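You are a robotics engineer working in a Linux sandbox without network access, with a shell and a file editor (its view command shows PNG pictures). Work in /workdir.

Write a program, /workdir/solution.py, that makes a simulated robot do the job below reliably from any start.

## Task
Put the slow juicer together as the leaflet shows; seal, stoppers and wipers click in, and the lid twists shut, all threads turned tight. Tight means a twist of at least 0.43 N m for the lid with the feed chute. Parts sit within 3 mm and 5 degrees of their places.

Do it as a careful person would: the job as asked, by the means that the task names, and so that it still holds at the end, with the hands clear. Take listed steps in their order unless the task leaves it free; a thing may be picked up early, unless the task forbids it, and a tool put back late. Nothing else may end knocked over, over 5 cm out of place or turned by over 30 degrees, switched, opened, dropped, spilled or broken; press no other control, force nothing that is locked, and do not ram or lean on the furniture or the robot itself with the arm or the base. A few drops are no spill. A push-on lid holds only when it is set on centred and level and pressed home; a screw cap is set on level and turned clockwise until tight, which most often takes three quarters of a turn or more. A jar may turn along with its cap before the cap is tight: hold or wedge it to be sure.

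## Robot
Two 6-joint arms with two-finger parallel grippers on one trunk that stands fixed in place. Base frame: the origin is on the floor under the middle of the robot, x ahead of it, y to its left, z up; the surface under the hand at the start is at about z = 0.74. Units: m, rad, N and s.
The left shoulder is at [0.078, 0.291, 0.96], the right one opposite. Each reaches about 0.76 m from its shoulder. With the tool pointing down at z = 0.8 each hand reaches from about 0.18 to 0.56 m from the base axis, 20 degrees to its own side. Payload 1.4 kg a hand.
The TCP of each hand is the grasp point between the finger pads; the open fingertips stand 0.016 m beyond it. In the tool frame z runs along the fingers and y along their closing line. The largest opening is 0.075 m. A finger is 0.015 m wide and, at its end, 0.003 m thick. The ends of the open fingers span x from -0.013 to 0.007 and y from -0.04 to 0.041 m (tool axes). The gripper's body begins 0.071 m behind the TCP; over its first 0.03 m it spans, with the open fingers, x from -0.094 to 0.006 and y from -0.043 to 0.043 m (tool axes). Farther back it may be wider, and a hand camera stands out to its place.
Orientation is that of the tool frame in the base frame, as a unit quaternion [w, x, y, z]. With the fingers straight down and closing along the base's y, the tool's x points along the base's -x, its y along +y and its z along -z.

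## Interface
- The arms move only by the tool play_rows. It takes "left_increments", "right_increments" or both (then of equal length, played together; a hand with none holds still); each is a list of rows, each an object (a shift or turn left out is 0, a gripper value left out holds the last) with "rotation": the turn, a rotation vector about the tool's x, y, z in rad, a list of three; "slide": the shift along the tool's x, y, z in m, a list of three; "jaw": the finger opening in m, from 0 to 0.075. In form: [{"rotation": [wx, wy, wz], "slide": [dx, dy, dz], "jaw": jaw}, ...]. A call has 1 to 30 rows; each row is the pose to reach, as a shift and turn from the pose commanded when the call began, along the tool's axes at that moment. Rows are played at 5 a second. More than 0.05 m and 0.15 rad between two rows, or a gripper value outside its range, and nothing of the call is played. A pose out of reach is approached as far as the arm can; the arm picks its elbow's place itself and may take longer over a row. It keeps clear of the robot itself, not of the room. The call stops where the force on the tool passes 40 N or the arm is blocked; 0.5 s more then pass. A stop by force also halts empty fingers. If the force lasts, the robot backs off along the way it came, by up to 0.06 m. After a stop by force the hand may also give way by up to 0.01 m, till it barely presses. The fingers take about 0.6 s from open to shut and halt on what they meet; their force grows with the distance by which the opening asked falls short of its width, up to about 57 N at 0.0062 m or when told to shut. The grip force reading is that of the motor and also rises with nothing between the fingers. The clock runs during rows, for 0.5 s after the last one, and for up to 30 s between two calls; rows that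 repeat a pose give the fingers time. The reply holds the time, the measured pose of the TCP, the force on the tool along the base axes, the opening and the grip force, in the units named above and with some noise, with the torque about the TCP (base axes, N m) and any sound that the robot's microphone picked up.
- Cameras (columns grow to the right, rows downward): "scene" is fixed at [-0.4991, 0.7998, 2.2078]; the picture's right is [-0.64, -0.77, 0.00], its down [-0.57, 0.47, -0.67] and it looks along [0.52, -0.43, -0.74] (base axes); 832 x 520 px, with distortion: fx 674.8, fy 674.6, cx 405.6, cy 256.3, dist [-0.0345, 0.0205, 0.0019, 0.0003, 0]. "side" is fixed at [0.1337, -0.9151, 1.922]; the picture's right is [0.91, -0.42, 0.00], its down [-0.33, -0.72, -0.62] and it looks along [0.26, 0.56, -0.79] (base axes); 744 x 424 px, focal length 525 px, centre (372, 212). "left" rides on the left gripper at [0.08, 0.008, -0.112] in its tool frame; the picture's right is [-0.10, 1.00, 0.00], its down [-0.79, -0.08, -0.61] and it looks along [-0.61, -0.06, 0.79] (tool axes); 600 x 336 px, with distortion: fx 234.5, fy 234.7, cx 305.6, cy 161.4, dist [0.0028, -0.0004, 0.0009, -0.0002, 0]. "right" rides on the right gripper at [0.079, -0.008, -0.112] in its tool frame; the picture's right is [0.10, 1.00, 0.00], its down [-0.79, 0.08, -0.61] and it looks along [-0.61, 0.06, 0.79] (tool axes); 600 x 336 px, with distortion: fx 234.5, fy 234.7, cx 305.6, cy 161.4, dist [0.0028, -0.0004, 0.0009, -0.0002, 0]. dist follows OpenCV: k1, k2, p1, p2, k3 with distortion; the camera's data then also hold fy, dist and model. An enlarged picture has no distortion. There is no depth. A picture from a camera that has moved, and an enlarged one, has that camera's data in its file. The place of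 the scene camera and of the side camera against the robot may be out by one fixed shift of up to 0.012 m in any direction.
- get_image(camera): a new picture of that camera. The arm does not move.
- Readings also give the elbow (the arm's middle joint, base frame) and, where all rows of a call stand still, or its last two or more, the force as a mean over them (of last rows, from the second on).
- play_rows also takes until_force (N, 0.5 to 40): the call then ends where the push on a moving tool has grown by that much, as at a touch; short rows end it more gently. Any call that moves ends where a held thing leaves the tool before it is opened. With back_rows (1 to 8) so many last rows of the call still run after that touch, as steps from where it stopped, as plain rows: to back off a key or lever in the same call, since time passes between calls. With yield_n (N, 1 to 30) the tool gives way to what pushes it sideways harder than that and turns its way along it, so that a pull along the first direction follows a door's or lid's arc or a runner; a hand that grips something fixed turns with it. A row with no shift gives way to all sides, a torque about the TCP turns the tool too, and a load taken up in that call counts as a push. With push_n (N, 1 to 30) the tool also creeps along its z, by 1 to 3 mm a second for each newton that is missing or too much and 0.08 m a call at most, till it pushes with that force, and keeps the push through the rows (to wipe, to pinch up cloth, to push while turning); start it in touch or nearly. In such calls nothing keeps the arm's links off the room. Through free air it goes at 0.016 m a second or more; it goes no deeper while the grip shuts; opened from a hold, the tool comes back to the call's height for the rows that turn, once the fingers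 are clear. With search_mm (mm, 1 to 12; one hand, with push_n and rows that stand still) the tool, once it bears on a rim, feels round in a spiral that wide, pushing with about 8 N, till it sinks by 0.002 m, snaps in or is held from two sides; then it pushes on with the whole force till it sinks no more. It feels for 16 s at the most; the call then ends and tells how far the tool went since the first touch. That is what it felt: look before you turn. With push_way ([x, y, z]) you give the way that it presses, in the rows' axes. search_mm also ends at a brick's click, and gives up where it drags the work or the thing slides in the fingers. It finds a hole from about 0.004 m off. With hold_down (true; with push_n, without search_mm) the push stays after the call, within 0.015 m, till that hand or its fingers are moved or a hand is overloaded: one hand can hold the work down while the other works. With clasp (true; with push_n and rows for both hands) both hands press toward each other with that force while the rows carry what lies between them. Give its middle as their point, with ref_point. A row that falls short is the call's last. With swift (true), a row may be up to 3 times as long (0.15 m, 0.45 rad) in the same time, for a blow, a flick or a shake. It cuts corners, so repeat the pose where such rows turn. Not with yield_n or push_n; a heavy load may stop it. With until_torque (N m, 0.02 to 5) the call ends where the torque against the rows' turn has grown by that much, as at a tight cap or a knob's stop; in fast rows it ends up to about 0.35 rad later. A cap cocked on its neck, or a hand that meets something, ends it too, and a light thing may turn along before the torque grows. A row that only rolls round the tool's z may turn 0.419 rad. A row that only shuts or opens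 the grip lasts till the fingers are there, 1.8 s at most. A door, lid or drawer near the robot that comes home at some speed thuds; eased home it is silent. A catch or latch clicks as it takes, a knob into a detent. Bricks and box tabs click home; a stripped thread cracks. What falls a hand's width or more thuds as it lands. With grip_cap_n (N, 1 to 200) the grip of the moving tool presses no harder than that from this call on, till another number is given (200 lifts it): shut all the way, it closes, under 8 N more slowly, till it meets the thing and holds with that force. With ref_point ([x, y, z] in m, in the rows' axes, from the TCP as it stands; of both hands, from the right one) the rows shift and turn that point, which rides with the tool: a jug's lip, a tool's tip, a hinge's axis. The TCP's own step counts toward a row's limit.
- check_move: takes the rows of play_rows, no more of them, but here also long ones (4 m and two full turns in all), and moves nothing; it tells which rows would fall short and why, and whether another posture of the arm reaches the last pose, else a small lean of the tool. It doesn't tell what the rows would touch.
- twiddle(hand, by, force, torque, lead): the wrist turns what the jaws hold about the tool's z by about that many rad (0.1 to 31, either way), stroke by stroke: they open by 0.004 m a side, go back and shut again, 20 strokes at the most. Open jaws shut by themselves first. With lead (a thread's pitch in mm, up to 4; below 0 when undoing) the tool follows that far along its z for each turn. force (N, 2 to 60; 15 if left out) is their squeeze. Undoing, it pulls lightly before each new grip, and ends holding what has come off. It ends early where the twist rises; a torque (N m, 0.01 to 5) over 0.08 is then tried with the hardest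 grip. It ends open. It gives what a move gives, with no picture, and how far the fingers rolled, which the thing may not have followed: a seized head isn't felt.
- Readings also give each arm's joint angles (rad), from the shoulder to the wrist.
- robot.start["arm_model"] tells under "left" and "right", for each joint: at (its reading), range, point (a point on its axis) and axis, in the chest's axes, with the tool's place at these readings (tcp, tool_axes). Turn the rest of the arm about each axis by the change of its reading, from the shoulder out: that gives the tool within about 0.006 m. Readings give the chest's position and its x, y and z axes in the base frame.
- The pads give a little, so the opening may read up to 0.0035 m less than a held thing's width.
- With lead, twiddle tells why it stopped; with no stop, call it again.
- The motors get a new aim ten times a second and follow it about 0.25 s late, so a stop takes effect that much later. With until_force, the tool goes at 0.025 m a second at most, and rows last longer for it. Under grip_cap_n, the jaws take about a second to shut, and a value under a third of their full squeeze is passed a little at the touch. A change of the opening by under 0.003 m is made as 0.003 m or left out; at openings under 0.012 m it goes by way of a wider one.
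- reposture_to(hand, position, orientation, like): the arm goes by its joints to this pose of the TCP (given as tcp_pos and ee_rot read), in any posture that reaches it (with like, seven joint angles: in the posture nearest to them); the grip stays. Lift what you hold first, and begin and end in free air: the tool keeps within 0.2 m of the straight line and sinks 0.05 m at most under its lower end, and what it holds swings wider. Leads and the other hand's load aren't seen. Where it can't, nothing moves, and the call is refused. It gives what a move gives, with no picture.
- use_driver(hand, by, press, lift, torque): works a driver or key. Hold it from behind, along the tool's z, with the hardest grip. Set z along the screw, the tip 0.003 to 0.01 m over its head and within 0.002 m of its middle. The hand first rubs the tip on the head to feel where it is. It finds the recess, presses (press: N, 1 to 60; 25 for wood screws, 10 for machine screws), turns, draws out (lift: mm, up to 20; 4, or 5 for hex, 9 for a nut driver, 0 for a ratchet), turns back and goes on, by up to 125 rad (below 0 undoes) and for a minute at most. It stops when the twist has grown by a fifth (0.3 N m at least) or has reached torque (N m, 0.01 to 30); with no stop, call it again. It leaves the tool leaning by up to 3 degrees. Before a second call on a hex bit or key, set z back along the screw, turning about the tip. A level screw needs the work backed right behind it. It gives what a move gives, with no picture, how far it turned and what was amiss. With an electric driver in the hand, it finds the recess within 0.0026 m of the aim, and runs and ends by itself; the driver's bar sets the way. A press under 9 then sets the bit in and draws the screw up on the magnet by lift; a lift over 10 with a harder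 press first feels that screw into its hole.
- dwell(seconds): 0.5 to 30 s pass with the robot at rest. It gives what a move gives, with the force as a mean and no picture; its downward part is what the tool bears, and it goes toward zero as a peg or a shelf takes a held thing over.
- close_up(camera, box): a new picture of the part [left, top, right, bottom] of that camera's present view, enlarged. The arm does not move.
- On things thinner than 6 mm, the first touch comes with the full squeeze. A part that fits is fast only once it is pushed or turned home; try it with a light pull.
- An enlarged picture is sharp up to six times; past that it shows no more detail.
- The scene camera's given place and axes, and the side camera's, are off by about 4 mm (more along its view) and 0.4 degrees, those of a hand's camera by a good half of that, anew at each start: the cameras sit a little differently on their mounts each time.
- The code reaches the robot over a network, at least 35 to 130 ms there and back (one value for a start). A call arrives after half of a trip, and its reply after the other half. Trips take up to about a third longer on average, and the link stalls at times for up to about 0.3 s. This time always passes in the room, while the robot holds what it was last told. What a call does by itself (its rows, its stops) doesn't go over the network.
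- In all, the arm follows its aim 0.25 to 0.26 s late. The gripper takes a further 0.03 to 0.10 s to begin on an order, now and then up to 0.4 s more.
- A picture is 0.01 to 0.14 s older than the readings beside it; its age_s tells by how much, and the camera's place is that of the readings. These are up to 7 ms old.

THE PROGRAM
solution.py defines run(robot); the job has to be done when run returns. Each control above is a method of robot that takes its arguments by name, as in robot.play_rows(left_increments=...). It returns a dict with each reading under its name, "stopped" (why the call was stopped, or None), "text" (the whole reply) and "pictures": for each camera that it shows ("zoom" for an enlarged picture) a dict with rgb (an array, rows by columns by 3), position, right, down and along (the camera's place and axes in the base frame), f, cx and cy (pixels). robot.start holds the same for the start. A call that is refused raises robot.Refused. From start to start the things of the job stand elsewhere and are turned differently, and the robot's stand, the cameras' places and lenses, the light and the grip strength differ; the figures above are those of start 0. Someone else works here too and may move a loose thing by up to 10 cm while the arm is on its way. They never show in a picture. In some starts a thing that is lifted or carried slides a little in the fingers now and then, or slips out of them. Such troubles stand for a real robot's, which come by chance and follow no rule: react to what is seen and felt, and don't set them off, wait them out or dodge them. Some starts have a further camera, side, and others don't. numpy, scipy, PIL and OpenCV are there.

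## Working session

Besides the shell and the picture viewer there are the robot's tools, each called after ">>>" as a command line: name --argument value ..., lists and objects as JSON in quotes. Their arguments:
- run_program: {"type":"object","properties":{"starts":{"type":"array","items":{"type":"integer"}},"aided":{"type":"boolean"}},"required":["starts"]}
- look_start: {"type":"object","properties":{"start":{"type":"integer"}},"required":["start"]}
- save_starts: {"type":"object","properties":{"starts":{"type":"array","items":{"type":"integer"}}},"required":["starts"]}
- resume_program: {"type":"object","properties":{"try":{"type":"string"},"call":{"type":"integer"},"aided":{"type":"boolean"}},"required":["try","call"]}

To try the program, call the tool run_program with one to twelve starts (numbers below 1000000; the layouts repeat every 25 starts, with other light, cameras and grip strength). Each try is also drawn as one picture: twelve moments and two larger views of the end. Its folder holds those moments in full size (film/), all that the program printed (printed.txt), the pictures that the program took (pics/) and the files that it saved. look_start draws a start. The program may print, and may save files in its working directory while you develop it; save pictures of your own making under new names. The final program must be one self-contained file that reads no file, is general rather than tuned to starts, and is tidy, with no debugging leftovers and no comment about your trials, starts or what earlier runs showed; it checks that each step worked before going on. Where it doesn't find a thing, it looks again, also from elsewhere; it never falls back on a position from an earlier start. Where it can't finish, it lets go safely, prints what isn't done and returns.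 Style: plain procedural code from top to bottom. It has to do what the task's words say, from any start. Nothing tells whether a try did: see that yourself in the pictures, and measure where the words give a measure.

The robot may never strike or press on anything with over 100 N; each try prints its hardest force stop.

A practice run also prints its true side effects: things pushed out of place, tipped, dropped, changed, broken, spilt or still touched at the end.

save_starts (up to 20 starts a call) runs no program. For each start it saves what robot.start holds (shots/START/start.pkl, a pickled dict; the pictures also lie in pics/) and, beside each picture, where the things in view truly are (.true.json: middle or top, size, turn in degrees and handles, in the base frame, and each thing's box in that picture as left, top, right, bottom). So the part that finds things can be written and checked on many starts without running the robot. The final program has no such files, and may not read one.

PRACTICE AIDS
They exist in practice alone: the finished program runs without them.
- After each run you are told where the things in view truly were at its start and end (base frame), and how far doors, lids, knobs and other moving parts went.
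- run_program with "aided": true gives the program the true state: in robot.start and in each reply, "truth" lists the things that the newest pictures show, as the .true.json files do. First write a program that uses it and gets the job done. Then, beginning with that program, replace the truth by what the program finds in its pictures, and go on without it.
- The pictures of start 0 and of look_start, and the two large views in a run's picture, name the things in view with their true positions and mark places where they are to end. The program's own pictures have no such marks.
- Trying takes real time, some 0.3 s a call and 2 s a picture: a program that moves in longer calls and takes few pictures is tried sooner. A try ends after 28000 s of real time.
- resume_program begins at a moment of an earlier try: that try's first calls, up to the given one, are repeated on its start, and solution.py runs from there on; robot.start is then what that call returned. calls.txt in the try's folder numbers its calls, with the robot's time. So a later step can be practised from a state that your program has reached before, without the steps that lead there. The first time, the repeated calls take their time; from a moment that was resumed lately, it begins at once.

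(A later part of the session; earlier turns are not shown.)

```bash
cd /workdir && cat src/25_robot* src/30_state* src/35_fit*
```

```text
# ---------------------------------------------------------------- the robot's arms and hands

HANDS = ('left', 'right')
SIDE = {'left': 1, 'right': -1}
UPPER_ARM = np.array([0, 0, 0.264])
FOREARM = np.array([-0.06, 0, 0.245])
WRIST = np.array([0, 0, 0.0739])
GRIPPER = np.array([0.044, 0, 0.1664])
LOWEST = np.array([-2.5, -1.536, 0.55, -1.536, -1.536, -2.06])
HIGHEST = np.array([2.5, 2.06, 3.054, 1.536, 1.536, 2.06])
AXES = (Z, Y, Y, Y, X, Z)
WIDEST = 0.075


def finger(side):
    cuts = [(13.8, -5.8, -0.3, 2.7), (-12.9, -30.6, 0.8, 7.3), (-34, -46.4, 1.7, 15.9),
            (-53, -92, 2.5, 23.6), (-68, -92, 2.5, 23.6)]
    part = model([convex((x, side * y, z) for z, back, *faces in pair for x in (back, 6.3) for y in faces)
                  for pair in zip(cuts, cuts[1:])], 2)
    c = part['creases']
    part['creases'] = c[((abs(c[:, 5]) > 0.5) | (c[:, 2] > 0.005)) & (c[:, 2] > -0.052) & (c[:, 0] > -0.04)]
    return part


FINGERS = {1: finger(1), -1: finger(-1)}
PALM = model([block((-94, 6), (-43, 43), (-90, -66)), block((-92, -14), (-30, 30), (-200, -90))], 4)
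LENS = model([convex([(x, y, z) for y in (-22, 22) for x, z in ((70, -119), (89, -104), (104, -124), (85, -139))]),
              block((-14, 85), (-12, 12), (-138, -124))], 4)
LINK = model([block((-40, 40), (-42, 42), (-35, 290))], 15)
KNUCKLE = model([block((-40, 40), (-42, 42), (-15, 87))], 15)
TRUNK = model([block((-80, 155), (-425, 425), (700, 865))]
              + [lathe((0, 860, 0), (radius, 860, 0), (radius, top, 0), (0, top, 0), at=at)
                 for radius, top, at in ((45, 2200, (-40, 0)), (52, 1000, (60, 300)), (52, 1000, (60, -300)))], 50)


def shoulder(hand):
    return np.array([0.06, 0.3 * SIDE[hand], 0.96])


def links(hand, q):
    """The frames of the arm's six joints, each after its own turn, and of the tool."""
    frames = [pose(None, shoulder(hand))]
    for offset, axis, angle in zip((0 * X, 0.02 * X, UPPER_ARM, FOREARM, WRIST, 0 * X, GRIPPER), (*AXES, Z), (*q, 0)):
        frames.append(frames[-1] @ pose(turn(axis * angle), offset))
    return frames[1:]


def jacobian(hand, q):
    *frames, tool = links(hand, q)
    axes = np.array([f[:3, :3] @ axis for f, axis in zip(frames, AXES)])
    return np.c_[np.cross(axes, tool[:3, 3] - np.array(frames)[:, :3, 3]), axes].T


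def joints(hand, tools):
    """The joint angles for a tool pose, or for a stack of them."""
    r = tools[..., :3, :3]
    centre = tools[..., :3, 3] - r @ GRIPPER - shoulder(hand)
    q1 = np.arctan2(centre[..., 1], centre[..., 0])
    c, s = np.cos(q1)[..., None], np.sin(q1)[..., None]
    out, across = c * r[..., 0, :] + s * r[..., 1, :], c * r[..., 1, :] - s * r[..., 0, :]
    pitch = np.arctan2(out[..., 2], r[..., 2, 2]) % (2 * np.pi)
    u = norm(centre[..., :2]) - 0.02 - WRIST[2] * np.sin(pitch)
    v = centre[..., 2] - WRIST[2] * np.cos(pitch)
    a, b = norm(UPPER_ARM), norm(FOREARM)
    cosine = (u * u + v * v - a * a - b * b) / (2 * a * b)
    bend = np.arccos(np.clip(cosine, -1, 1))
    q2 = np.arctan2(u, v) - np.arctan2(b * np.sin(bend), a + b * np.cos(bend))
    q3 = bend + np.arctan2(-FOREARM[0], FOREARM[2])
    return np.stack([q1, q2, q3, pitch - q2 - q3, -np.arcsin(np.clip(across[..., 2], -1, 1)),
                     np.arctan2(across[..., 0], across[..., 1])], -1)


def slack(q):
    """How far joint angles stay within their limits, and the wrist in front of the shoulder."""
    pitches = np.cumsum(q[..., 1:4], -1)
    ahead = np.sin(pitches) @ [UPPER_ARM[2], FOREARM[2], WRIST[2]] + np.cos(pitches[..., 1]) * FOREARM[0]
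    return np.minimum(np.minimum(q - LOWEST, HIGHEST - q).min(-1), 3 * (ahead - 0.03))


def read_pose(reply, hand):
    w, *xyz = reply[hand + '_ee_rot']
    return pose(Rotation.from_quat([*xyz, w]).as_matrix(), reply[hand + '_tcp_pos'])


def camera_pose(picture):
    axes = np.array([picture['right'], picture['down'], picture['along']]).T
    return pose(Rotation.from_matrix(axes).as_matrix(), picture['position'])


def hand_solids(tool, opening):
    return [(PALM, tool)] + [(FINGERS[side], tool @ pose(None, side * opening / 2 * Y)) for side in (1, -1)]


def arm_solids(hand, q):
    frames = links(hand, q)
    return [(LINK, frames[1]), (LINK, frames[2] @ pose(turn(-0.08 * Y), -0.035 * X)), (KNUCKLE, frames[3])]

# ---------------------------------------------------------------- where things are, and how sure that is

PLACE = {}    # name -> pose, in the frame of its parent
PARENT = {}   # name -> what it rides on; absent for what stands in the room
ARMS = {hand + ' arm': hand for hand in HANDS}
VIEWS = {hand: [f'{hand} view {k}' for k in range(8)] for hand in HANDS}   # where a hand's camera has been
SIZES = dict.fromkeys([*PARTS, 'scene', 'side', *HANDS, 'left camera', 'right camera', *VIEWS['left'], *VIEWS['right']], 6)
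SIZES |= dict.fromkeys(ARMS, 11)
SLOT = {name: np.arange(end - size, end) for (name, size), end in zip(SIZES.items(), np.cumsum(list(SIZES.values())))}
DOUBT = np.zeros((sum(SIZES.values()),) * 2)   # the joint covariance of all poses, each along its own axes
OFFSETS = {hand: np.zeros(11) for hand in HANDS}   # errors of the six joints, and of the arm's place and lean
ANGLES = {}


def chain(name):
    return [name] + (chain(PARENT[name]) if name in PARENT else [])


def where(name):
    return where(PARENT[name]) @ PLACE[name] if name in PARENT else PLACE[name]


def put(name, m):
    PLACE[name] = inverse(where(PARENT[name])) @ m if name in PARENT else m


def pivot(name):
    return PARTS[name]['middle'] if name in PARTS else np.zeros(3)


def middle(name):
    return apply(where(name), pivot(name))


def sag(q):
    """How far the arm's weight bends each joint beyond its reading."""
    pitch, none = q[..., 1:4].sum(-1), 0 * q[..., 0]
    return DEG * np.stack([none, 0.2 * np.sin(q[..., 1]), none, 0.55 * np.sin(pitch),
                           0.47 * np.cos(pitch) * np.sin(q[..., 4]), none], -1)


def footing(hand, offsets):
    return shifted(turned(np.eye(4), [*offsets[9:], 0], shoulder(hand)), offsets[6:9])


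def arm_pose(hand, q, error=0.0):
    offsets = OFFSETS[hand] + error
    return footing(hand, offsets) @ links(hand, q + offsets[:6] + sag(q))[-1]


def tool_at(hand, q):
    """Where the hand truly is at these readings."""
    return arm_pose(hand, q) @ PLACE[hand]


def angles_for(hand, tools):
    """The readings at which the hand truly has a pose, or each of a stack of them."""
    q = joints(hand, inverse(footing(hand, OFFSETS[hand])) @ tools @ inverse(PLACE[hand])) - OFFSETS[hand][:6]
    return q - sag(q)


def freedoms(name):
    """How a thing's errors shift and turn it along its own axes."""
    if name not in ARMS:
        return np.eye(6)
    hand = ARMS[name]
    both = np.kron(np.eye(2), PLACE[name][:3, :3].T)
    leans = np.c_[np.cross([X, Y], PLACE[name][:3, 3] - shoulder(hand)), [X, Y]].T
    return both @ np.c_[jacobian(hand, ANGLES[hand] + OFFSETS[hand][:6]), np.eye(6, 3), leans]


def nudged(name, m, error):
    if name in ARMS:
        return arm_pose(ARMS[name], ANGLES[ARMS[name]], error)
    r = turn(error[3:])
    return m @ pose(r, error[:3] + pivot(name) - r @ pivot(name))


def spread(shift, angle, axes=np.eye(3)):
    """A covariance from a shift in mm and an angle in degrees (one or three each, along the given axes)."""
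    both = np.kron(np.eye(2), axes)
    return both @ np.diag(np.r_[np.ones(3) * shift * MM, np.ones(3) * angle * DEG] ** 2) @ both.T


def loosen(name, shift, angle, frame=None):
    """Grow a thing's uncertainty, along the axes of the room or of a frame."""
    axes = where(name)[:3, :3].T @ (np.eye(3) if frame is None else frame[:3, :3])
    DOUBT[np.ix_(SLOT[name], SLOT[name])] += spread(shift, angle, axes)


def forget(name, keep=0.0):
    DOUBT[SLOT[name]] *= keep
    DOUBT[:, SLOT[name]] *= keep


def assume(name, m, shift, angle, frame=None):
    """Take a thing to be at pose m, whatever was known of it."""
    put(name, m)
    forget(name)
    loosen(name, shift, angle, frame)


def lose(name):
    """Give up what is known of a part's place."""
    PARENT.pop(name, None)
    PLACE.pop(name, None)


def slopes_of(nodes, name, base, points, pulls):
    """How far the errors of the nodes move points of one thing along pulls, as seen from another."""
    columns = []
    for node in nodes:
        axes = where(node)[:3, :3]
        sign = (node in chain(name)) - (base is not None and node in chain(base))
        columns.append(sign * np.c_[pulls @ axes, np.cross(points - middle(node), pulls) @ axes] @ freedoms(node))
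    return np.hstack(columns)


def slots(nodes):
    return np.concatenate([SLOT[node] for node in nodes])


def nodes_of(*names):
    return list(dict.fromkeys(node for name in names if name for node in chain(name)))


def attach(name, parent):
    """Let a thing ride on another, or on none, from where it is now."""
    nodes = nodes_of(name, parent)
    m, centre = where(name), middle(name)
    axes = m[:3, :3].T
    moves = slopes_of(nodes, name, parent, np.tile(centre, (3, 1)), axes)
    turns = slopes_of(nodes, name, parent, centre + axes[[1, 2, 0]], axes[[2, 0, 1]]) - moves[[2, 0, 1]]
    change = np.eye(len(DOUBT))
    change[np.ix_(SLOT[name], slots(nodes))] = np.vstack([moves, turns])
    DOUBT[:] = change @ DOUBT @ change.T
    PARENT.pop(name, None)
    if parent:
        PARENT[name] = parent
    put(name, m)


def doubt_of(name, base, directions, point=None):
    """The covariance of a thing's place along some directions, as seen from another thing."""
    nodes = nodes_of(name, base)
    at = middle(name) if point is None else point
    slopes = slopes_of(nodes, name, base, np.tile(at, (len(directions), 1)), np.array(directions))
    return slopes @ DOUBT[np.ix_(slots(nodes), slots(nodes))] @ slopes.T


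def track(hand, q):
    """Follow an arm's reading. What its model leaves unexplained fades as it moves."""
    arm = hand + ' arm'
    old, new = PLACE.get(arm, np.eye(4)), arm_pose(hand, q)
    way = norm(new[:3, 3] - old[:3, 3]) + 0.15 * norm(turn_of(new @ inverse(old)))
    ANGLES[hand], PLACE[arm] = q, new
    keep = np.exp(-way / 0.25)
    PLACE[hand] = between(np.eye(4), PLACE[hand], keep)
    forget(hand, keep)
    fresh = np.sqrt(1 - keep ** 2)
    loosen(hand, 1.0 * fresh, 0.35 * fresh)


def accept(nodes, normal, right):
    """Take over a measurement, given as normal equations: it also corrects all that is tied to the nodes."""
    chosen = slots(nodes)
    gain = DOUBT[:, chosen] @ np.linalg.inv(np.eye(len(chosen)) + normal @ DOUBT[np.ix_(chosen, chosen)])
    errors = gain @ right
    DOUBT[:] -= gain @ normal @ DOUBT[chosen]
    DOUBT[:] = (DOUBT + DOUBT.T) / 2
    for name in PLACE:
        PLACE[name] = nudged(name, PLACE[name], errors[SLOT[name]])
    for arm, hand in ARMS.items():
        OFFSETS[hand] += errors[SLOT[arm]]

# ---------------------------------------------------------------- fitting models to pictures

OPEN_HAND = dict(FINGERS[1], solids=[], middle=np.zeros(3), creases=np.vstack(
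    [FINGERS[side]['creases'] + np.eye(13)[1] * side * WIDEST / 2 for side in (1, -1)]))
MODELS = PARTS | dict.fromkeys(HANDS, OPEN_HAND)
OPENING = dict.fromkeys(HANDS, WIDEST)
DICE = np.random.default_rng(0)


def robot_in_view(camera):
    """The robot's solids that may hide things from a camera: each with the camera's pose in it, and a margin."""
    solids = [(TRUNK, np.eye(4), 0.0)] if camera not in PARENT else []
    for hand in HANDS:
        own = PARENT.get(camera) == hand
        solids += [(part, m, (1 if own else 2.5) * MM) for part, m in hand_solids(where(hand), OPENING[hand])]
        if not own:
            solids += [(part, m, 5 * MM) for part, m in [(LENS, where(hand))] + arm_solids(hand, ANGLES[hand])]
    return [(part, inverse(m) @ where(camera), margin) for part, m, margin in solids]


def blank_shot(picture, camera):
    return {'camera': camera, 'f': picture['f'], 'centre': np.array([picture['cx'], picture['cy']]),
            'size': np.array(picture['rgb'].shape[1::-1]), 'robot': robot_in_view(camera)}


def make_shot(picture, camera):
    """An undistorted picture in brightness and two colour channels, with its level of grain."""
    mix = np.array([[0.45, 0.65, 0.35], [0.8, -0.8, 0.0], [0.35, 0.35, -0.7]], np.float32)
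    image = cv2.GaussianBlur(cv2.transform(picture['rgb'].astype(np.float32), mix), (0, 0), 0.9)
    grain = np.percentile(norm(image[2::3, ::3] - image[:-2:3, ::3]), 35) / 2
    return dict(blank_shot(picture, camera), rgb=picture['rgb'], image=image, grain=grain, fields={})


def project(shot, points):
    p = apply(inverse(where(shot['camera'])), points)
    return shot['centre'] + shot['f'] * p[..., :2] / np.maximum(p[..., 2:], 1e-3), p[..., 2]


def scale_at(shot, name):
    return shot['f'] / max(project(shot, middle(name))[1], 0.07)


def behind_robot(shot, points):
    local = apply(inverse(where(shot['camera'])), points)
    hidden = np.zeros(len(points), bool)
    for solid, camera, margin in shot['robot']:
        hidden[~hidden] = hides(solid, apply(camera, local[~hidden]), camera[:3, 3], margin)
    return hidden


def edge_points(shot, name, rough=False):
    """The part's edge points that the picture should show: in its frame, as pixels, and the pixels' normals.

    If rough, only some of them, whatever the picture's frame and other things cut off.
    """
    part, m, eye = MODELS[name], where(name), where(shot['camera'])[:3, 3]
    local_eye = apply(inverse(m), eye)
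    points, along, outward = outline(part, local_eye)
    pixels, depth = project(shot, apply(m, points))
    keep = (depth > 0.02) & (pixels > 4).all(1) & (pixels < shot['size'] - 5).all(1)
    if rough:
        keep = np.arange(len(points)) % (len(points) // 90 + 1) == 0
    if part['clear'] < 2:
        keep[keep] = ~hides(part, (points + 0.4 * MM * outward)[keep], local_eye)
    if name in PARTS and not rough:
        lifted = apply(m, points + 0.6 * MM * outward + 1.5 * MM * unit(local_eye - points))
        for other in PLACE:
            if other != name and other in PARTS and (name == 'base' or not PARTS[other]['clear']) and keep.any():
                back = inverse(where(other))
                keep[keep] = ~hides(PARTS[other].get('stands', PARTS[other]), apply(back, lifted[keep]), apply(back, eye))
        keep[keep] = ~behind_robot(shot, apply(m, points[keep]))
    points, pixels = points[keep], pixels[keep]
    tangent = unit(project(shot, apply(m, points + 0.1 * MM * along[keep]))[0] - pixels)
    return points, pixels, tangent[:, ::-1] * [1, -1]


def edges_across(shot, pixels, normals, reach):
    """The strongest edges within reach along each normal: their offsets and strengths (0 to 1)."""
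    offsets = np.arange(-reach - 2, reach + 3, dtype=np.float32)
    line = pixels[:, None] + offsets[:, None] * normals[:, None]
    colour = 0
    for aside in (-3, -1.5, 0, 1.5, 3):
        at = (line + aside * normals[:, None, ::-1] * [1, -1]).astype(np.float32)
        colour = colour + cv2.remap(shot['image'], at, None, cv2.INTER_LINEAR, borderMode=cv2.BORDER_REPLICATE)
    slope = norm(colour[:, 2:] - colour[:, :-2]).astype(np.float32) / 10
    before, here, after = slope[:, :-2], slope[:, 1:-1], slope[:, 2:]
    floor = 1.3 * shot['grain'] + 0.25
    strength = here ** 2 / (here ** 2 + floor ** 2 * 2) * np.sqrt(here / (here + 5 * floor))
    strength *= np.minimum(1, 1.6 * here / (cv2.dilate(slope, np.ones((1, 9), np.uint8))[:, 1:-1] + 1e-6))
    strength *= (here > before) & (here >= after)
    exact = offsets[2:-2] + np.clip(0.5 * (after - before) / (2 * here - before - after + 1e-6), -0.5, 0.5)
    best = np.argsort(-strength, 1)[:, :6]
    return np.take_along_axis(exact, best, 1), np.take_along_axis(strength, best, 1)


def scan(shot, name, reach):
    """Gather the picture's edges near the model's."""
    points, pixels, normals = edge_points(shot, name)
    if len(points) < 6:
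        return None
    scale = scale_at(shot, name)
    offsets, strengths = edges_across(shot, pixels, normals, int(np.clip(reach * scale, 5, 45)))
    return dict(shot=shot, name=name, points=points, pixels=pixels, normals=normals, scale=scale,
                offsets=offsets, strengths=strengths)


def match(s, width):
    """Soft choice among the edges near each model point: the miss in pixels, its weight, and the support."""
    world = apply(where(s['name']), s['points'])
    gap = s['offsets'] - ((project(s['shot'], world)[0] - s['pixels']) * s['normals']).sum(1)[:, None]
    likely = s['strengths'] * np.exp(-0.5 * gap ** 2 / max((width * s['scale']) ** 2, 0.64 + (0.2 * MM * s['scale']) ** 2))
    total = likely.sum(1)
    return world, (likely * gap).sum(1) / (total + 1e-9), total / (total + 0.2), likely.max(1)


def pixel_slopes(nodes, shot, name, world, normals):
    """How the errors of the nodes move the pixels of a thing's points along their normals."""
    camera = where(shot['camera'])
    p = apply(inverse(camera), world)
    pulls = np.c_[normals, -(normals * p[:, :2]).sum(1) / p[:, 2]] * shot['f'] / p[:, 2:]
    return slopes_of(nodes, name, shot['camera'], world, pulls @ camera[:3, :3].T)


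def edge_field(shot, shrink):
    """The picture's edges, made smaller, as cosine and sine of twice their direction."""
    if shrink not in shot['fields']:
        small = cv2.resize(shot['image'], None, fx=1 / shrink, fy=1 / shrink, interpolation=cv2.INTER_AREA)
        gx, gy = (cv2.Sobel(small, -1, *k, scale=1 / 8) for k in ((1, 0), (0, 1)))
        xx, yy, xy = (gx * gx).sum(2), (gy * gy).sum(2), (gx * gy).sum(2)
        power = xx + yy
        level = 0.7 * power + 0.3 * cv2.dilate(power, np.ones((5, 5), np.uint8)) + (1.2 + shot['grain']) ** 2
        shot['fields'][shrink] = cv2.GaussianBlur(np.dstack([xx - yy, 2 * xy]) / level[..., None], (0, 0), 0.8)
    return shot['fields'][shrink]


def agreement(shot, columns, rows, normals, shrink):
    """How well each row of pixels lies on edges across the normals, in the picture made smaller."""
    nx, ny = normals.T.astype(np.float32)
    found = cv2.remap(edge_field(shot, shrink), (columns + 0.5) / shrink - 0.5, (rows + 0.5) / shrink - 0.5, cv2.INTER_LINEAR)
    return found.reshape(len(rows), -1) @ np.stack([nx * nx - ny * ny, 2 * nx * ny], 1).ravel() / len(nx)


def search(shot, name, nodes, doubt):
    """Sample the ways in which the doubt can move a thing's outline, coarse to fine, for the one that suits best.

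    Gives how the nodes' errors move the outline's points along their normals, and how far these have to move.
    """
    points, pixels, normals = edge_points(shot, name)
    pick = np.linspace(0, len(points) - 1, min(len(points), 150)).astype(int)
    world, pixels, normals = apply(where(name), points[pick]), pixels[pick], normals[pick]
    slopes = np.stack([pixel_slopes(nodes, shot, name, world, 0 * normals + axis) for axis in np.eye(2)], 1)
    values, vectors = np.linalg.eigh(doubt)
    modes, sizes, _ = np.linalg.svd(slopes.reshape(-1, len(doubt)) @ vectors * np.sqrt(values.clip(0)), False)
    modes, sizes = (modes * sizes).T[:6].astype(np.float32), sizes[:6] / np.sqrt(len(pick))
    scale = scale_at(shot, name)
    finest = max(1.25, 0.4 * MM * scale)
    blur = max(finest, min(sizes[0] / 3, scale * MODELS[name]['radius'] / 8))
    samples = 1.4 * DICE.standard_normal((4000 if sizes[0] > 2 * finest else 800, 6), np.float32)
    while True:
        moves = (samples @ modes).reshape(len(samples), -1, 2)
        scores = agreement(shot, *(moves[..., k] + np.float32(pixels[:, k]) for k in (0, 1)), normals, round(blur))
        scores *= 1 - 0.008 * (samples ** 2).sum(1)
        if blur < 0.7 * finest:
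            break
        steps = DICE.standard_normal((30, 40, 6)) * np.minimum(0.7, 0.7 * blur / (sizes + 1e-9))
        samples = (samples[np.argsort(-scores)[:40]] + steps).reshape(-1, 6).astype(np.float32)
        blur /= 1.5
    trust = np.clip(scores.max() / 0.12 - 1, 0, 1) / np.sqrt(len(pick) / 10) / (0.8 * MM * scale)
    return trust * np.einsum('nij,ni->nj', slopes, normals), trust * (moves[np.argmax(scores)] * normals).sum(1)


def fit(views):
    """The poses that lay the models' edges on those of the pictures; views are (shot, name) pairs.

    Nothing is changed. Gives the normal equations, the fitted poses, and each view's support (0 to 1).
    """
    nodes = nodes_of(*(node for shot, name in views for node in (name, shot['camera'])))
    before = {node: PLACE[node] for node in nodes}
    prior = doubt = DOUBT[np.ix_(slots(nodes), slots(nodes))]
    errors, normal, right = np.zeros(len(prior)), np.zeros_like(prior), np.zeros(len(prior))

    def solve():
        after = prior @ np.linalg.inv(np.eye(len(prior)) + normal @ prior)
        for node, error in zip(nodes, np.split(after @ right, np.cumsum([SIZES[node] for node in nodes]))):
            PLACE[node] = nudged(node, before[node], error)
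        return after @ right, after

    def width_of(shot, name):
        points, _, normals = edge_points(shot, name)
        if len(points) < 8:
            return 0.0
        slopes = pixel_slopes(nodes, shot, name, apply(where(name), points), normals)
        return np.sqrt((slopes @ doubt * slopes).sum(1).mean()) / scale_at(shot, name)

    for shot, name in views:
        if width_of(shot, name) > 0.5 * MM:
            slopes, moves = search(shot, name, nodes, doubt)
            normal += slopes.T @ slopes
            right += slopes.T @ (moves + slopes @ errors)
            errors, doubt = solve()
    widths = [np.clip(width_of(shot, name), 0.7 * MM, 2 * MM) for shot, name in views]
    for wide, narrow in ((1.0, 0.5), (0.35, 0.0)):
        scans = [scan(shot, name, 3 * wide * width + MM) for (shot, name), width in zip(views, widths)]
        for share in np.linspace(wide, narrow, 3):
            normal, right = 0 * normal, 0 * right
            for s, width in zip(scans, widths):
                if s:
                    world, miss, weight, _ = match(s, share * width)
                    noise = (0.25 + ((0.2 * MM) ** 2 + (0.3 * share * width) ** 2) * s['scale'] ** 2) * max(1, len(miss) / 40)
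                    slopes = pixel_slopes(nodes, s['shot'], s['name'], world, s['normals'])
                    weighted = slopes.T * weight / noise
                    normal += weighted @ slopes
                    right += weighted @ ((1.3 if share else 1) * miss + slopes @ errors)
            errors, doubt = solve()
    result = {'equations': (nodes, normal, right), 'where': {name: where(name) for _, name in views},
              'support': np.array([match(s, 0)[3].mean() if s else 0.0 for s in scans]),
              'count': np.array([len(s['points']) if s else 0 for s in scans])}
    PLACE.update(before)
    return result
```

```bash
cd /workdir && cat src/50_look* src/55_find*
```

```text
# ---------------------------------------------------------------- looking

PLAIN = {}    # camera -> its unenlarged picture's size, focal length and centre
MOUNT = {}    # hand -> its camera's place as the robot gives it


def begin(robot):
    """Set up what is known of the robot and its cameras."""
    LINE.update(robot=robot, reply=robot.start)
    for hand in HANDS:
        arm, read = hand + ' arm', read_pose(robot.start, hand)
        PARENT.update({hand: arm, hand + ' camera': hand})
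        PLACE[hand], TRIM[hand], LOAD[hand] = np.eye(4), np.zeros(6), 0.0
        track(hand, joints(hand, read))
        causes = np.diag([0.4 * DEG] * 3 + [2.2 * DEG] * 3 + [3.5 * MM] * 3 + [0.7 * DEG] * 2)
        causes[6, 1:4] = 4.6 * MM / DEG * np.diag(causes)[1:4]
        DOUBT[np.ix_(SLOT[arm], SLOT[arm])] = causes @ causes.T
        MOUNT[hand] = PLACE[hand + ' camera'] = inverse(read) @ camera_pose(robot.start['pictures'][hand])
        loosen(hand + ' camera', 2.3, 0.22)
    for hand in HANDS:
        renew_aim(hand)
    for name, picture in robot.start['pictures'].items():
        camera = name + ' camera' * (name in HANDS)
        if name not in HANDS:
            assume(camera, camera_pose(picture), 9, 0.45)
        PLAIN[camera] = dict(blank_shot(picture, camera), name=name)


def fixed_cameras():
    return [camera for camera in PLAIN if camera not in PARENT]


def enlarge(camera, box):
    picture = LINE['robot'].close_up(camera=PLAIN[camera]['name'], box=[float(edge) for edge in box])['pictures']['zoom']
    if camera in PARENT:
        hand = PARENT[camera]
        track(hand, joints(hand, camera_pose(picture) @ inverse(MOUNT[hand])))
    return make_shot(picture, camera)


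def shoot(camera, points, margin):
    """An enlarged picture of some points and a margin round them, if the camera has them in view."""
    plain = PLAIN[camera]
    pixels, depth = project(plain, points)
    inside = (depth > 0.03) & (np.abs(pixels - plain['size'] / 2) < plain['size'] / 2).all(1)
    if inside.mean() < 0.3:
        return None
    pad = margin * plain['f'] / np.median(depth[inside])
    low, high = pixels[inside].min(0) - pad, pixels[inside].max(0) + pad
    size = plain['size'] * np.clip(((high - low) / plain['size']).max(), 1 / 6, 1)
    corner = np.clip((low + high - size) / 2, 0, plain['size'] - size)
    return enlarge(camera, [*corner, *(corner + size)])


def unsure(name, base=None):
    """The largest standard deviation of a thing's place, as seen from another."""
    return np.sqrt(np.linalg.eigvalsh(doubt_of(name, base, np.eye(3)))[-1])


def shoot_at(camera, name, points=None):
    points = apply(where(name), PARTS[name]['skin']) if points is None else points
    return shoot(camera, points, 8 * MM + 2.5 * unsure(name, camera))


def squashed(name):
    return name == 'sieve' and PARENT.get(name) in HANDS


def usable(views):
    return [(shot, name) for shot, name in views
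            if shot and not squashed(name) and len(edge_points(shot, name)[0]) >= 12]


def allow_jolt(views, name, *looseness):
    """Loosen a part that may have slid or been pushed, if the views then fit it clearly better."""
    def support():
        result = fit(views)
        return np.average(result['support'][own], weights=result['count'][own] + 1)

    views = usable(views)
    own = np.array([seen == name for _, seen in views])
    if own.any():
        kept, firm = DOUBT.copy(), support()
        loosen(name, *looseness)
        loose = support()
        print('  jolt', name, round(firm, 2), round(loose, 2), 'JOLTED' * int(loose >= 1.15 * firm))
        if loose < 1.15 * firm:
            DOUBT[:] = kept


def measure(views, least=0.3):
    """Fit the views, leave out those that don't bear their part out, and take over the rest.

    Gives the best support of each part, and None for a part that no picture could show.
    """
    seen = dict.fromkeys(name for _, name in views)
    views = usable(views)
    while views:
        result = fit(views)
        good = result['support'] >= min(least, result['support'].max() + (result['support'].max() < least))
        for (_, name), support, kept in zip(views, result['support'], good):
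            if not kept or good.all():
                seen[name] = max(seen[name] or 0, support)
        if good.all():
            accept(*result['equations'])
            break
        views = list(itertools.compress(views, good))
    return seen


def missing(support):
    return support is not None and support < 0.25


def look(names, cameras, points=None, jolt=None):
    """Measure parts in pictures of the first one, or of the given points; gives the first one's support.

    Jolt is by how much the first part may have been moved unnoticed.
    """
    shots = [shoot_at(camera, names[0], points) for camera in cameras]
    views = [(shot, name) for shot in shots for name in names]
    if jolt:
        allow_jolt(views, names[0], *jolt)
    return measure(views)[names[0]]


def see_fingers(hand):
    """Find how the camera sits on the hand from a picture of the open fingers."""
    camera = hand + ' camera'
    measure([(shoot(camera, apply(where(hand), OPEN_HAND['creases'][:, :3]), 8 * MM), hand)])


def view_poses(hand, target, distances):
    """Poses of a hand that put the target in its camera's view above the fingers, and the directions to the camera."""
    mount = PLACE[hand + ' camera']
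    axes = np.meshgrid(np.arange(0, 360, 15), np.arange(-10, 61, 14), (-25, 0, 25), (16, 28), distances)
    azimuth, tilt, aside, up, distance = (axis.ravel() for axis in axes)
    rotations = Rotation.from_euler('yz', np.c_[-tilt, azimuth], degrees=True).as_matrix() * [-1, 1, -1]
    rays = unit(np.c_[-np.tan(up * DEG), np.tan(aside * DEG), np.ones(len(up))])
    tools = np.tile(np.eye(4), (len(up), 1, 1))
    tools[:, :3, :3] = rotations
    tools[:, :3, 3] = target - np.einsum('nij,nj->ni', rotations, mount[:3, 3] + rays * distance[:, None])
    return tools, -np.einsum('nij,nj->ni', rotations, rays)


def aim_camera(hand, points, unlike=None, busy=(), distances=(0.26, 0.32), skip=()):
    """Bring a hand's camera to a free place from which it sees the points, best across a given direction.

    Busy are readings that the other arm is about to have; skip are parts that don't count as hiding.
    """
    mount, worker = PLACE[hand + ' camera'], other(hand)
    tools, ways = view_poses(hand, points.mean(0), distances)
    q, lenses = angles_for(hand, tools), (tools @ mount)[:, :3, 3]
    costs = effort(hand, tools[:, None]) + 0.15 * norm(q - ANGLES[hand]) + 3 * (ways[:, 2] - 0.7) ** 2
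    costs += 20 * np.maximum(0.15 - lenses[:, 0], 0) + 10 * np.maximum(0.05 - SIDE[hand] * tools[:, 1, 3], 0)
    if unlike is not None:
        costs += 2 * (ways @ unlike) ** 2
    things, busy = obstacles(), [*busy, WANT[worker]]
    screens = [(part, inverse(m)) for part, m in obstacles(skip) + whole_arm(worker, busy[0])]
    offers = []
    for k in np.argsort(costs)[:300]:
        if np.isinf(costs[k]) or len(offers) > 5 and costs[k] > sorted(offers)[5][0]:
            break
        if apart(hand, [q[k]], busy) > 0.055 and clearance([tools[k]], WIDEST, things) >= FAR:
            hidden = np.max([hides(part, apply(back, points), apply(back, lenses[k])) * 0.6 ** part['clear']
                             for part, back in screens], 0)
            offers.append((costs[k] + 4 * hidden.mean(), k))
    for _, k in sorted(offers)[:6]:
        if travel(hand, tools[k], needed=False):
            return True
    return False

# ---------------------------------------------------------------- finding the parts

TOUR = [(0.30, 0.14, 1.05, -30, 20), (0.38, 0.17, 1.03, 25, 18), (0.48, 0.40, 1.02, 0, 30),
        (0.37, 0.49, 1.0, -35, 22), (0.27, 0.40, 1.07, 0, 22), (0.27, 0.36, 1.0, 0, 0)]

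PATCH = 0.1
ORDER_OF_SEARCH = ('sieve', 'cup', 'strainer', 'funnel', 'auger', 'seal', 'juice stopper', 'pulp stopper',
                   'wiper 1', 'wiper 2', 'brush', 'frame', 'pusher', 'beaker', 'drum', 'lid')
LEAST_MERIT = 0.42
MERIT = {}        # name -> how well the pictures bore the part out when it was found
DOUBTED = set()   # parts that have been sought anew during the present step
# name -> red less green and yellow less blue, in percent of the brightness, and the brightness against a mat's
TINTS = {name: np.array(tint) for names, tint in (
    (MATS, (0, 1, 0)), (['base'], (31, 17, -80)), (['brush'], (-20, -11, -35)), (['cup', 'funnel'], (0, 0, -110)),
    (['beaker'], (-2, -1, -9)), (['sieve', 'juice stopper'], (-19, 17, -40)), (['drum', 'lid'], (1, 2, -29)),
    (['seal'], (21, 24, -33)), (['pulp stopper'], (4, 26, -15)), (['frame', 'pusher'], (-1, -2, -35)),
    (['wiper 1', 'wiper 2'], (-7, -14, -52)), (['strainer'], (0, 2, -84)), (['auger'], (10, 12, -92))) for name in names}


def painted(name):
    """Some points on the part of a thing's surface that has its colour."""
    points = PARTS[name]['skin']
    low, high = {'base': (0.03, 0.13), 'sieve': (0.022, 1), 'brush': (0, 0.088)}.get(name, (-1, 1))
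    return DICE.permutation(points[(points[:, 2] > low) & (points[:, 2] < high)])[:30]


PAINTED = {name: painted(name) for name in PARTS}


def wide_shots(camera):
    """Enlarged pictures that together show what a camera sees of the table."""
    if camera in PARENT:
        width, height = PLAIN[camera]['size'] / 2
        return [enlarge(camera, [left, 0, left + width, height]) for left in (0, width / 2, width)]
    patch = np.array(list(itertools.product((-0.17, 0.17), (-0.23, 0.23), (0, 0.06))))
    return list(filter(None, (shoot(camera, patch + [x, y, TABLE], 0.02) for x in (0.35, 0.65) for y in (-0.43, 0, 0.43))))


def remembered(shots, view):
    """Pictures just taken by a hand's camera, tied to the place where it is now."""
    PARENT[view], PLACE[view] = shots[0]['camera'], np.eye(4)
    forget(view)
    attach(view, None)
    return [dict(shot, camera=view) for shot in shots]


def tour(hand):
    """Pictures of the hand's side of the table from several places; later tours stop elsewhere than the first."""
    shots = []
    for view, stop in zip(VIEWS[hand], TOUR):
        goal = hovering(hand, *(stop + bool(MERIT) * DICE.uniform(-1, 1, 5) * [0.03, 0.04, 0.01, 20, 6]))
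        if (slack(angles_for(hand, goal)) > 0.06 and clearance([goal], WIDEST, obstacles()) >= FAR
                and travel(hand, goal, needed=False)):
            call('dwell', seconds=0.5)
            shots += remembered(wide_shots(hand + ' camera'), view)
    return shots


def likeness(shot, name):
    """How much each pixel of the picture, at a third of its size, has the colour of a part."""
    if name not in shot['fields']:
        rgb = cv2.resize(shot['rgb'], None, fx=1 / 3, fy=1 / 3, interpolation=cv2.INTER_AREA).astype(np.float32) + 5
        (red, green, blue), total = rgb.transpose(2, 0, 1), rgb.sum(2)
        tint = 100 * np.dstack([(red - green) / total, ((red + green) / 2 - blue) / total,
                                np.log(total / np.percentile(total, 75))])
        vivid = norm(TINTS[name][:2])
        miss = (tint - TINTS[name]) / [3 + 0.25 * vivid, 3 + 0.25 * vivid, 22 + vivid]
        shot['fields'][name] = np.float32(np.exp(-0.5 * norm(miss) ** 2) + 0.001)
    return shot['fields'][name]


def project_moved(shot, points, shifts):
    """The columns and rows of some points under each of many shifts."""
    camera = where(shot['camera'])
    x, y, z = (np.add.outer(np.float32(a), np.float32(b))
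               for a, b in zip((shifts @ camera[:3, :3]).T, apply(inverse(camera), points).T))
    zoom = float(shot['f']) / np.maximum(z, 1e-3)
    return x * zoom + float(shot['centre'][0]), y * zoom + float(shot['centre'][1])


def tinted(shots, name, shifts):
    """For each shift of a part: how much of it has its colour in the pictures, and how many of them show it."""
    colour, weight = 0, 0
    for shot in shots:
        columns, rows = project_moved(shot, apply(where(name), PAINTED[name]), shifts)
        found = cv2.remap(likeness(shot, name), (columns - 1) / 3, (rows - 1) / 3, cv2.INTER_NEAREST)
        colour, weight = colour + found.mean(1), weight + (found > 0).mean(1)
    return colour / (weight + 0.3), weight


def best_shots(points, shots, count):
    """The pictures that show some points best, one at most from each place."""
    offers = {}
    for shot in shots:
        pixels, depth = project(shot, points)
        inside = (depth > 0.05) & (np.abs(pixels - shot['size'] / 2) < shot['size'] / 2).all(1)
        if inside.mean() > 0.3:
            share = (~behind_robot(shot, points[inside])).sum() / len(points)
            worth = share * min(shot['f'] / depth[inside].mean(), 1500) ** 0.25
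            if share > 0.3 and worth > offers.get(shot['camera'], [0])[0]:
                offers[shot['camera']] = worth, shot
    return [shot for _, shot in sorted(offers.values(), key=lambda offer: -offer[0])[:count]]


def square(half, step):
    side = np.arange(-round(half / step), round(half / step) + 1) * step
    return np.array([(x, y, 0) for x in side for y in side])


def patches_of(shots):
    """The middles of squares that cover the table, each with the pictures that show it best."""
    spots = [np.array([x, y, TABLE]) for x in np.arange(0.22, 0.85, PATCH) for y in np.arange(-0.65, 0.7, PATCH)]
    patches = [(spot, best_shots(spot + 0.03 * Z + square(PATCH / 2, PATCH / 4), shots, 5)) for spot in spots]
    return [patch for patch in patches if patch[1]]


def vacant(name, points):
    """Which of the points on the table have room for a part, as far as the other parts go."""
    if name in MATS:
        return points[:, 1] * SIDE[name.split()[0]] > 0
    room = np.ones(len(points), bool)
    for part, m in obstacles([name, *MATS]):
        centre, half = apply(m, part['middle']), part['box'][1][:2].min() + PARTS[name]['box'][1].min()
        room &= (norm((points - centre)[:, :2]) > max(0.7 * half, 0.014)) | (centre[2] > MAT + 0.1)
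    return room


def sweep(name, rotation, spot, half, shots):
    """Move a part, so turned, over a square of the table: the best score of its edges and colour, and its pose there."""
    step = np.clip(PARTS[name]['radius'] / 14, 3 * MM, 7 * MM)
    shifts = square(half, step)
    if name in SEATS:
        shifts[:, 2] = floor_under(spot + shifts) - floor_under(spot)
    put(name, resting(name, rotation, spot))
    edges = 0
    for shot in shots:
        points, _, normals = edge_points(shot, name, rough=True)
        at = project_moved(shot, apply(where(name), points), shifts)
        scores = agreement(shot, *at, normals, max(1, round(0.6 * step * scale_at(shot, name))))
        edges += (scores + cv2.dilate(scores.reshape(round(len(scores) ** 0.5), -1), None).ravel()) / 2
    colour, weight = tinted(shots, name, shifts)
    scores = edges / (weight + 1) * (0.25 + colour) * vacant(name, spot + shifts)
    return scores.max(), resting(name, rotation, spot + shifts[np.argmax(scores)])


def guesses_for(name, rotations, patches, shots):
    """The few poses among these turns that suit the pictures best: each with its score and the pictures that show it."""
    colours = []
    for spot, chosen in patches:
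        put(name, resting(name, rotations[0], spot))
        shifts = square(PATCH / 2, 8 * MM)
        colours.append((tinted(chosen, name, shifts)[0] * vacant(name, spot + shifts)).max())
    some = rotations[::3 if len(rotations) > 9 else 1]
    rough = [(*max((sweep(name, rotation, spot, PATCH / 2, chosen) for rotation in some), key=first), chosen)
             for (spot, chosen), colour in zip(patches, colours) if colour >= 0.4 * max(colours)]
    rough.sort(key=first, reverse=True)
    guesses = []
    for score, m, chosen in rough[:1] + [guess for guess in rough[1:4] if guess[0] > 0.6 * rough[0][0]]:
        chosen = best_shots(apply(m, PAINTED[name]), shots, 8) or chosen
        fine = [sweep(name, rotation, apply(m, pivot(name)), 0.015, chosen) for rotation in rotations]
        guesses += [(*guess, chosen) for k, guess in enumerate(fine)
                    if guess[0] >= max(fine[k - 1][0], fine[(k + 1) % len(fine)][0])]
    return sorted(guesses, key=first, reverse=True)


def slant_doubt(name, m):
    """How far, in degrees, a part at pose m may lean because its foot is on a mat's edge."""
    points = apply(m, PARTS[name]['skin'])
    foot = points[points[:, 2] < points[:, 2].min() + 3 * MM]
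    on_edge = name in SEATS and np.ptp([floor_under(foot, margin) for margin in (-8 * MM, 8 * MM)]) > 0
    return 0.7 + on_edge * 0.6 * np.arctan2(MAT - TABLE, norm(np.ptp(foot, axis=0)) / 1.4) / DEG


def appraise(name, shots):
    """Fit a part from where it is taken to be. Gives the merit of its edges and colour, and the fit."""
    result, before = fit([(shots[k], name) for k in DICE.permutation(len(shots))]), PLACE[name]
    put(name, result['where'][name])
    colour = tinted(shots, name, np.zeros((1, 3)))[0][0]
    PLACE[name] = before
    result['colour'] = colour
    return np.average(result['support'], weights=result['count'] + 1) + 0.3 * colour, result


def try_pose(name, m, shots):
    """Fit a part from a guess. Gives its merit, the fit, and the prior that goes with it."""
    slant = slant_doubt(name, m) + 3 * (m[2, 2] < 0.9)
    prior = m, (4, 4, 0.5 + 0.4 * slant) if name in SEATS else (10, 10, 1), (slant, slant, 6)
    assume(name, *prior)
    return *appraise(name, shots), prior


def locate(name, patches, shots):
    """Seek a part on some patches of the table, and take it to be at the best find."""
    offers = []
    for rank, rotations in enumerate(rests(name)):
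        guesses = guesses_for(name, rotations, patches, shots)
        for _, m, chosen in guesses[:1] + [guess for guess in guesses[:4] if guess[0] > 0.75 * guesses[0][0]]:
            merit, *found = try_pose(name, m, chosen)
            print('   guess', name, rank, round(merit, 2), round(found[0]['colour'], 2), middle(name), found[0]['support'])
            offers.append((merit - 0.12 * (rank > 0 and name not in LIE_DOWN), *found, chosen))
        if max(map(first, offers)) > (0.9 if name in LIE_DOWN else 0.55):
            break
    MERIT[name], result, prior, chosen = max(offers, key=first)
    m = result['where'][name]
    if name in ('base', 'drum') or abs(m[2, 2]) < 0.9:
        tries = [try_pose(name, turned(m, yaw * Z, apply(m, pivot(name))), chosen) for yaw in (0, np.pi) * 2]
        print('flip', name, np.array([t[0] for t in tries]))
        MERIT[name], result, prior = max(tries, key=first)
    assume(name, *prior)
    if MERIT[name] >= LEAST_MERIT:
        accept(*result['equations'])
    print('located', name, round(MERIT[name], 2), round(result['colour'], 2), middle(name) / MM, 'tilt', round(angle_between(Z, where(name)[:3, 2]) / DEG), 'yaw', round(heading(where(name)[:3, 0]) / DEG))


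def locate_again(name, shots):
    """Seek a part anew, close to where it is taken to be."""
    spot = middle(name) * [1, 1, 0] + TABLE * Z
    chosen = best_shots(apply(where(name), PAINTED[name]), shots, 5)
    if chosen:
        locate(name, [(spot, chosen)], shots)


def find_base(shots):
    """Find the base, and by it the errors of the places from which the pictures were taken."""
    few = [shot for shot in shots if MERIT or shot['camera'] in (*fixed_cameras(), VIEWS['left'][0])]
    locate('base', patches_of(few), few)
    for camera in dict.fromkeys(shot['camera'] for shot in shots):
        measure([(shot, 'base') for shot in shots if shot['camera'] == camera])
    locate_again('base', shots)


def close_shots(name):
    """Pictures of a part from close by, from two sides."""
    hands = [hand for hand in sorted(HANDS, key=lambda hand: -SIDE[hand] * middle(name)[1]) if not held_by(hand)]
    hand, points, ray, shots = hands[0], apply(where(name), PAINTED[name]), None, []
    for view in VIEWS[hand][len(TOUR):]:
        if aim_camera(hand, points, ray, distances=(0.2, 0.26, 0.32), skip=[name]):
            call('dwell', seconds=0.5)
            shot = shoot(hand + ' camera', points, 0.025)
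            shots += remembered([shot], view) if shot else []
            ray = unit(where(hand + ' camera')[:3, 3] - middle(name))
    go_home(hand)
    return shots


def in_place(name, shots, share):
    """Whether the pictures, as far as they show its place, bear a part out by a share of its former merit."""
    chosen = best_shots(apply(where(name), PAINTED[name]), shots, 4)
    chosen = [shot for shot in chosen if len(edge_points(shot, name)[0]) > 25]
    if not chosen:
        return True
    kept = DOUBT.copy()
    loosen(name, (1, 1, 0.3), (0.3, 0.3, 1))
    merit, result = appraise(name, chosen)
    N['placed'] = N.get('placed', '') + f' {name[:6]}:{merit / MERIT[name]:.2f}' * int(merit < 0.85 * MERIT[name])
    if merit > max(share * MERIT[name], LEAST_MERIT) and norm(result['where'][name][:3, 3] - where(name)[:3, 3]) > 2 * MM:
        accept(*result['equations'])
    else:
        DOUBT[:] = kept
    return merit > share * MERIT[name]


def check_table(hands, names=('base', *ORDER_OF_SEARCH)):
    """See from where the hands are that none of the loose parts has been moved."""
    shots = [shot for camera in fixed_cameras() + [hand + ' camera' for hand in hands] for shot in wide_shots(camera)]
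    moved = [name for name in names if name not in PARENT and name not in DOUBTED and not in_place(name, shots, 0.55)]
    print('table', N.pop('placed', ''))
    DOUBTED.update(moved)
    if moved:
        raise Setback(f'the {moved[0]} is not where it was')


def survey():
    """Look the whole table over: check the loose parts that are known, and seek the others."""
    for hand in HANDS:
        travel(hand, resting_pose(hand, 0.35), needed=False)
    shots = [shot for camera in fixed_cameras() for shot in wide_shots(camera)]
    for hand in HANDS:
        shots += [] if held_by(hand) else tour(hand)
        go_home(hand)
    if MERIT.get('base', 0) < LEAST_MERIT or not in_place('base', shots, 0.75):
        find_base(shots)
        if MERIT['base'] < LEAST_MERIT:
            raise Setback('the base is not to be seen')
    sought = [name for name in MATS + ORDER_OF_SEARCH
              if name not in PARENT and not (name in PLACE and in_place(name, shots, 0.75))]
    print('survey', N.pop('placed', ''), sought)
    patches = patches_of(shots)
    for name in sought:
        lose(name)
    for name in sought:
        locate(name, patches, shots)
    for name in sought:
        if name in SEATS and (MERIT[name] < 0.62 or where(name)[2, 2] < np.cos(4 * DEG) and name != 'brush'):
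            locate_again(name, shots + close_shots(name))
    unseen = [name for name in sought if MERIT[name] < LEAST_MERIT]
    for name in unseen:
        lose(name)
    if unseen:
        raise Setback(f'the {unseen[0]} is not to be seen')
```

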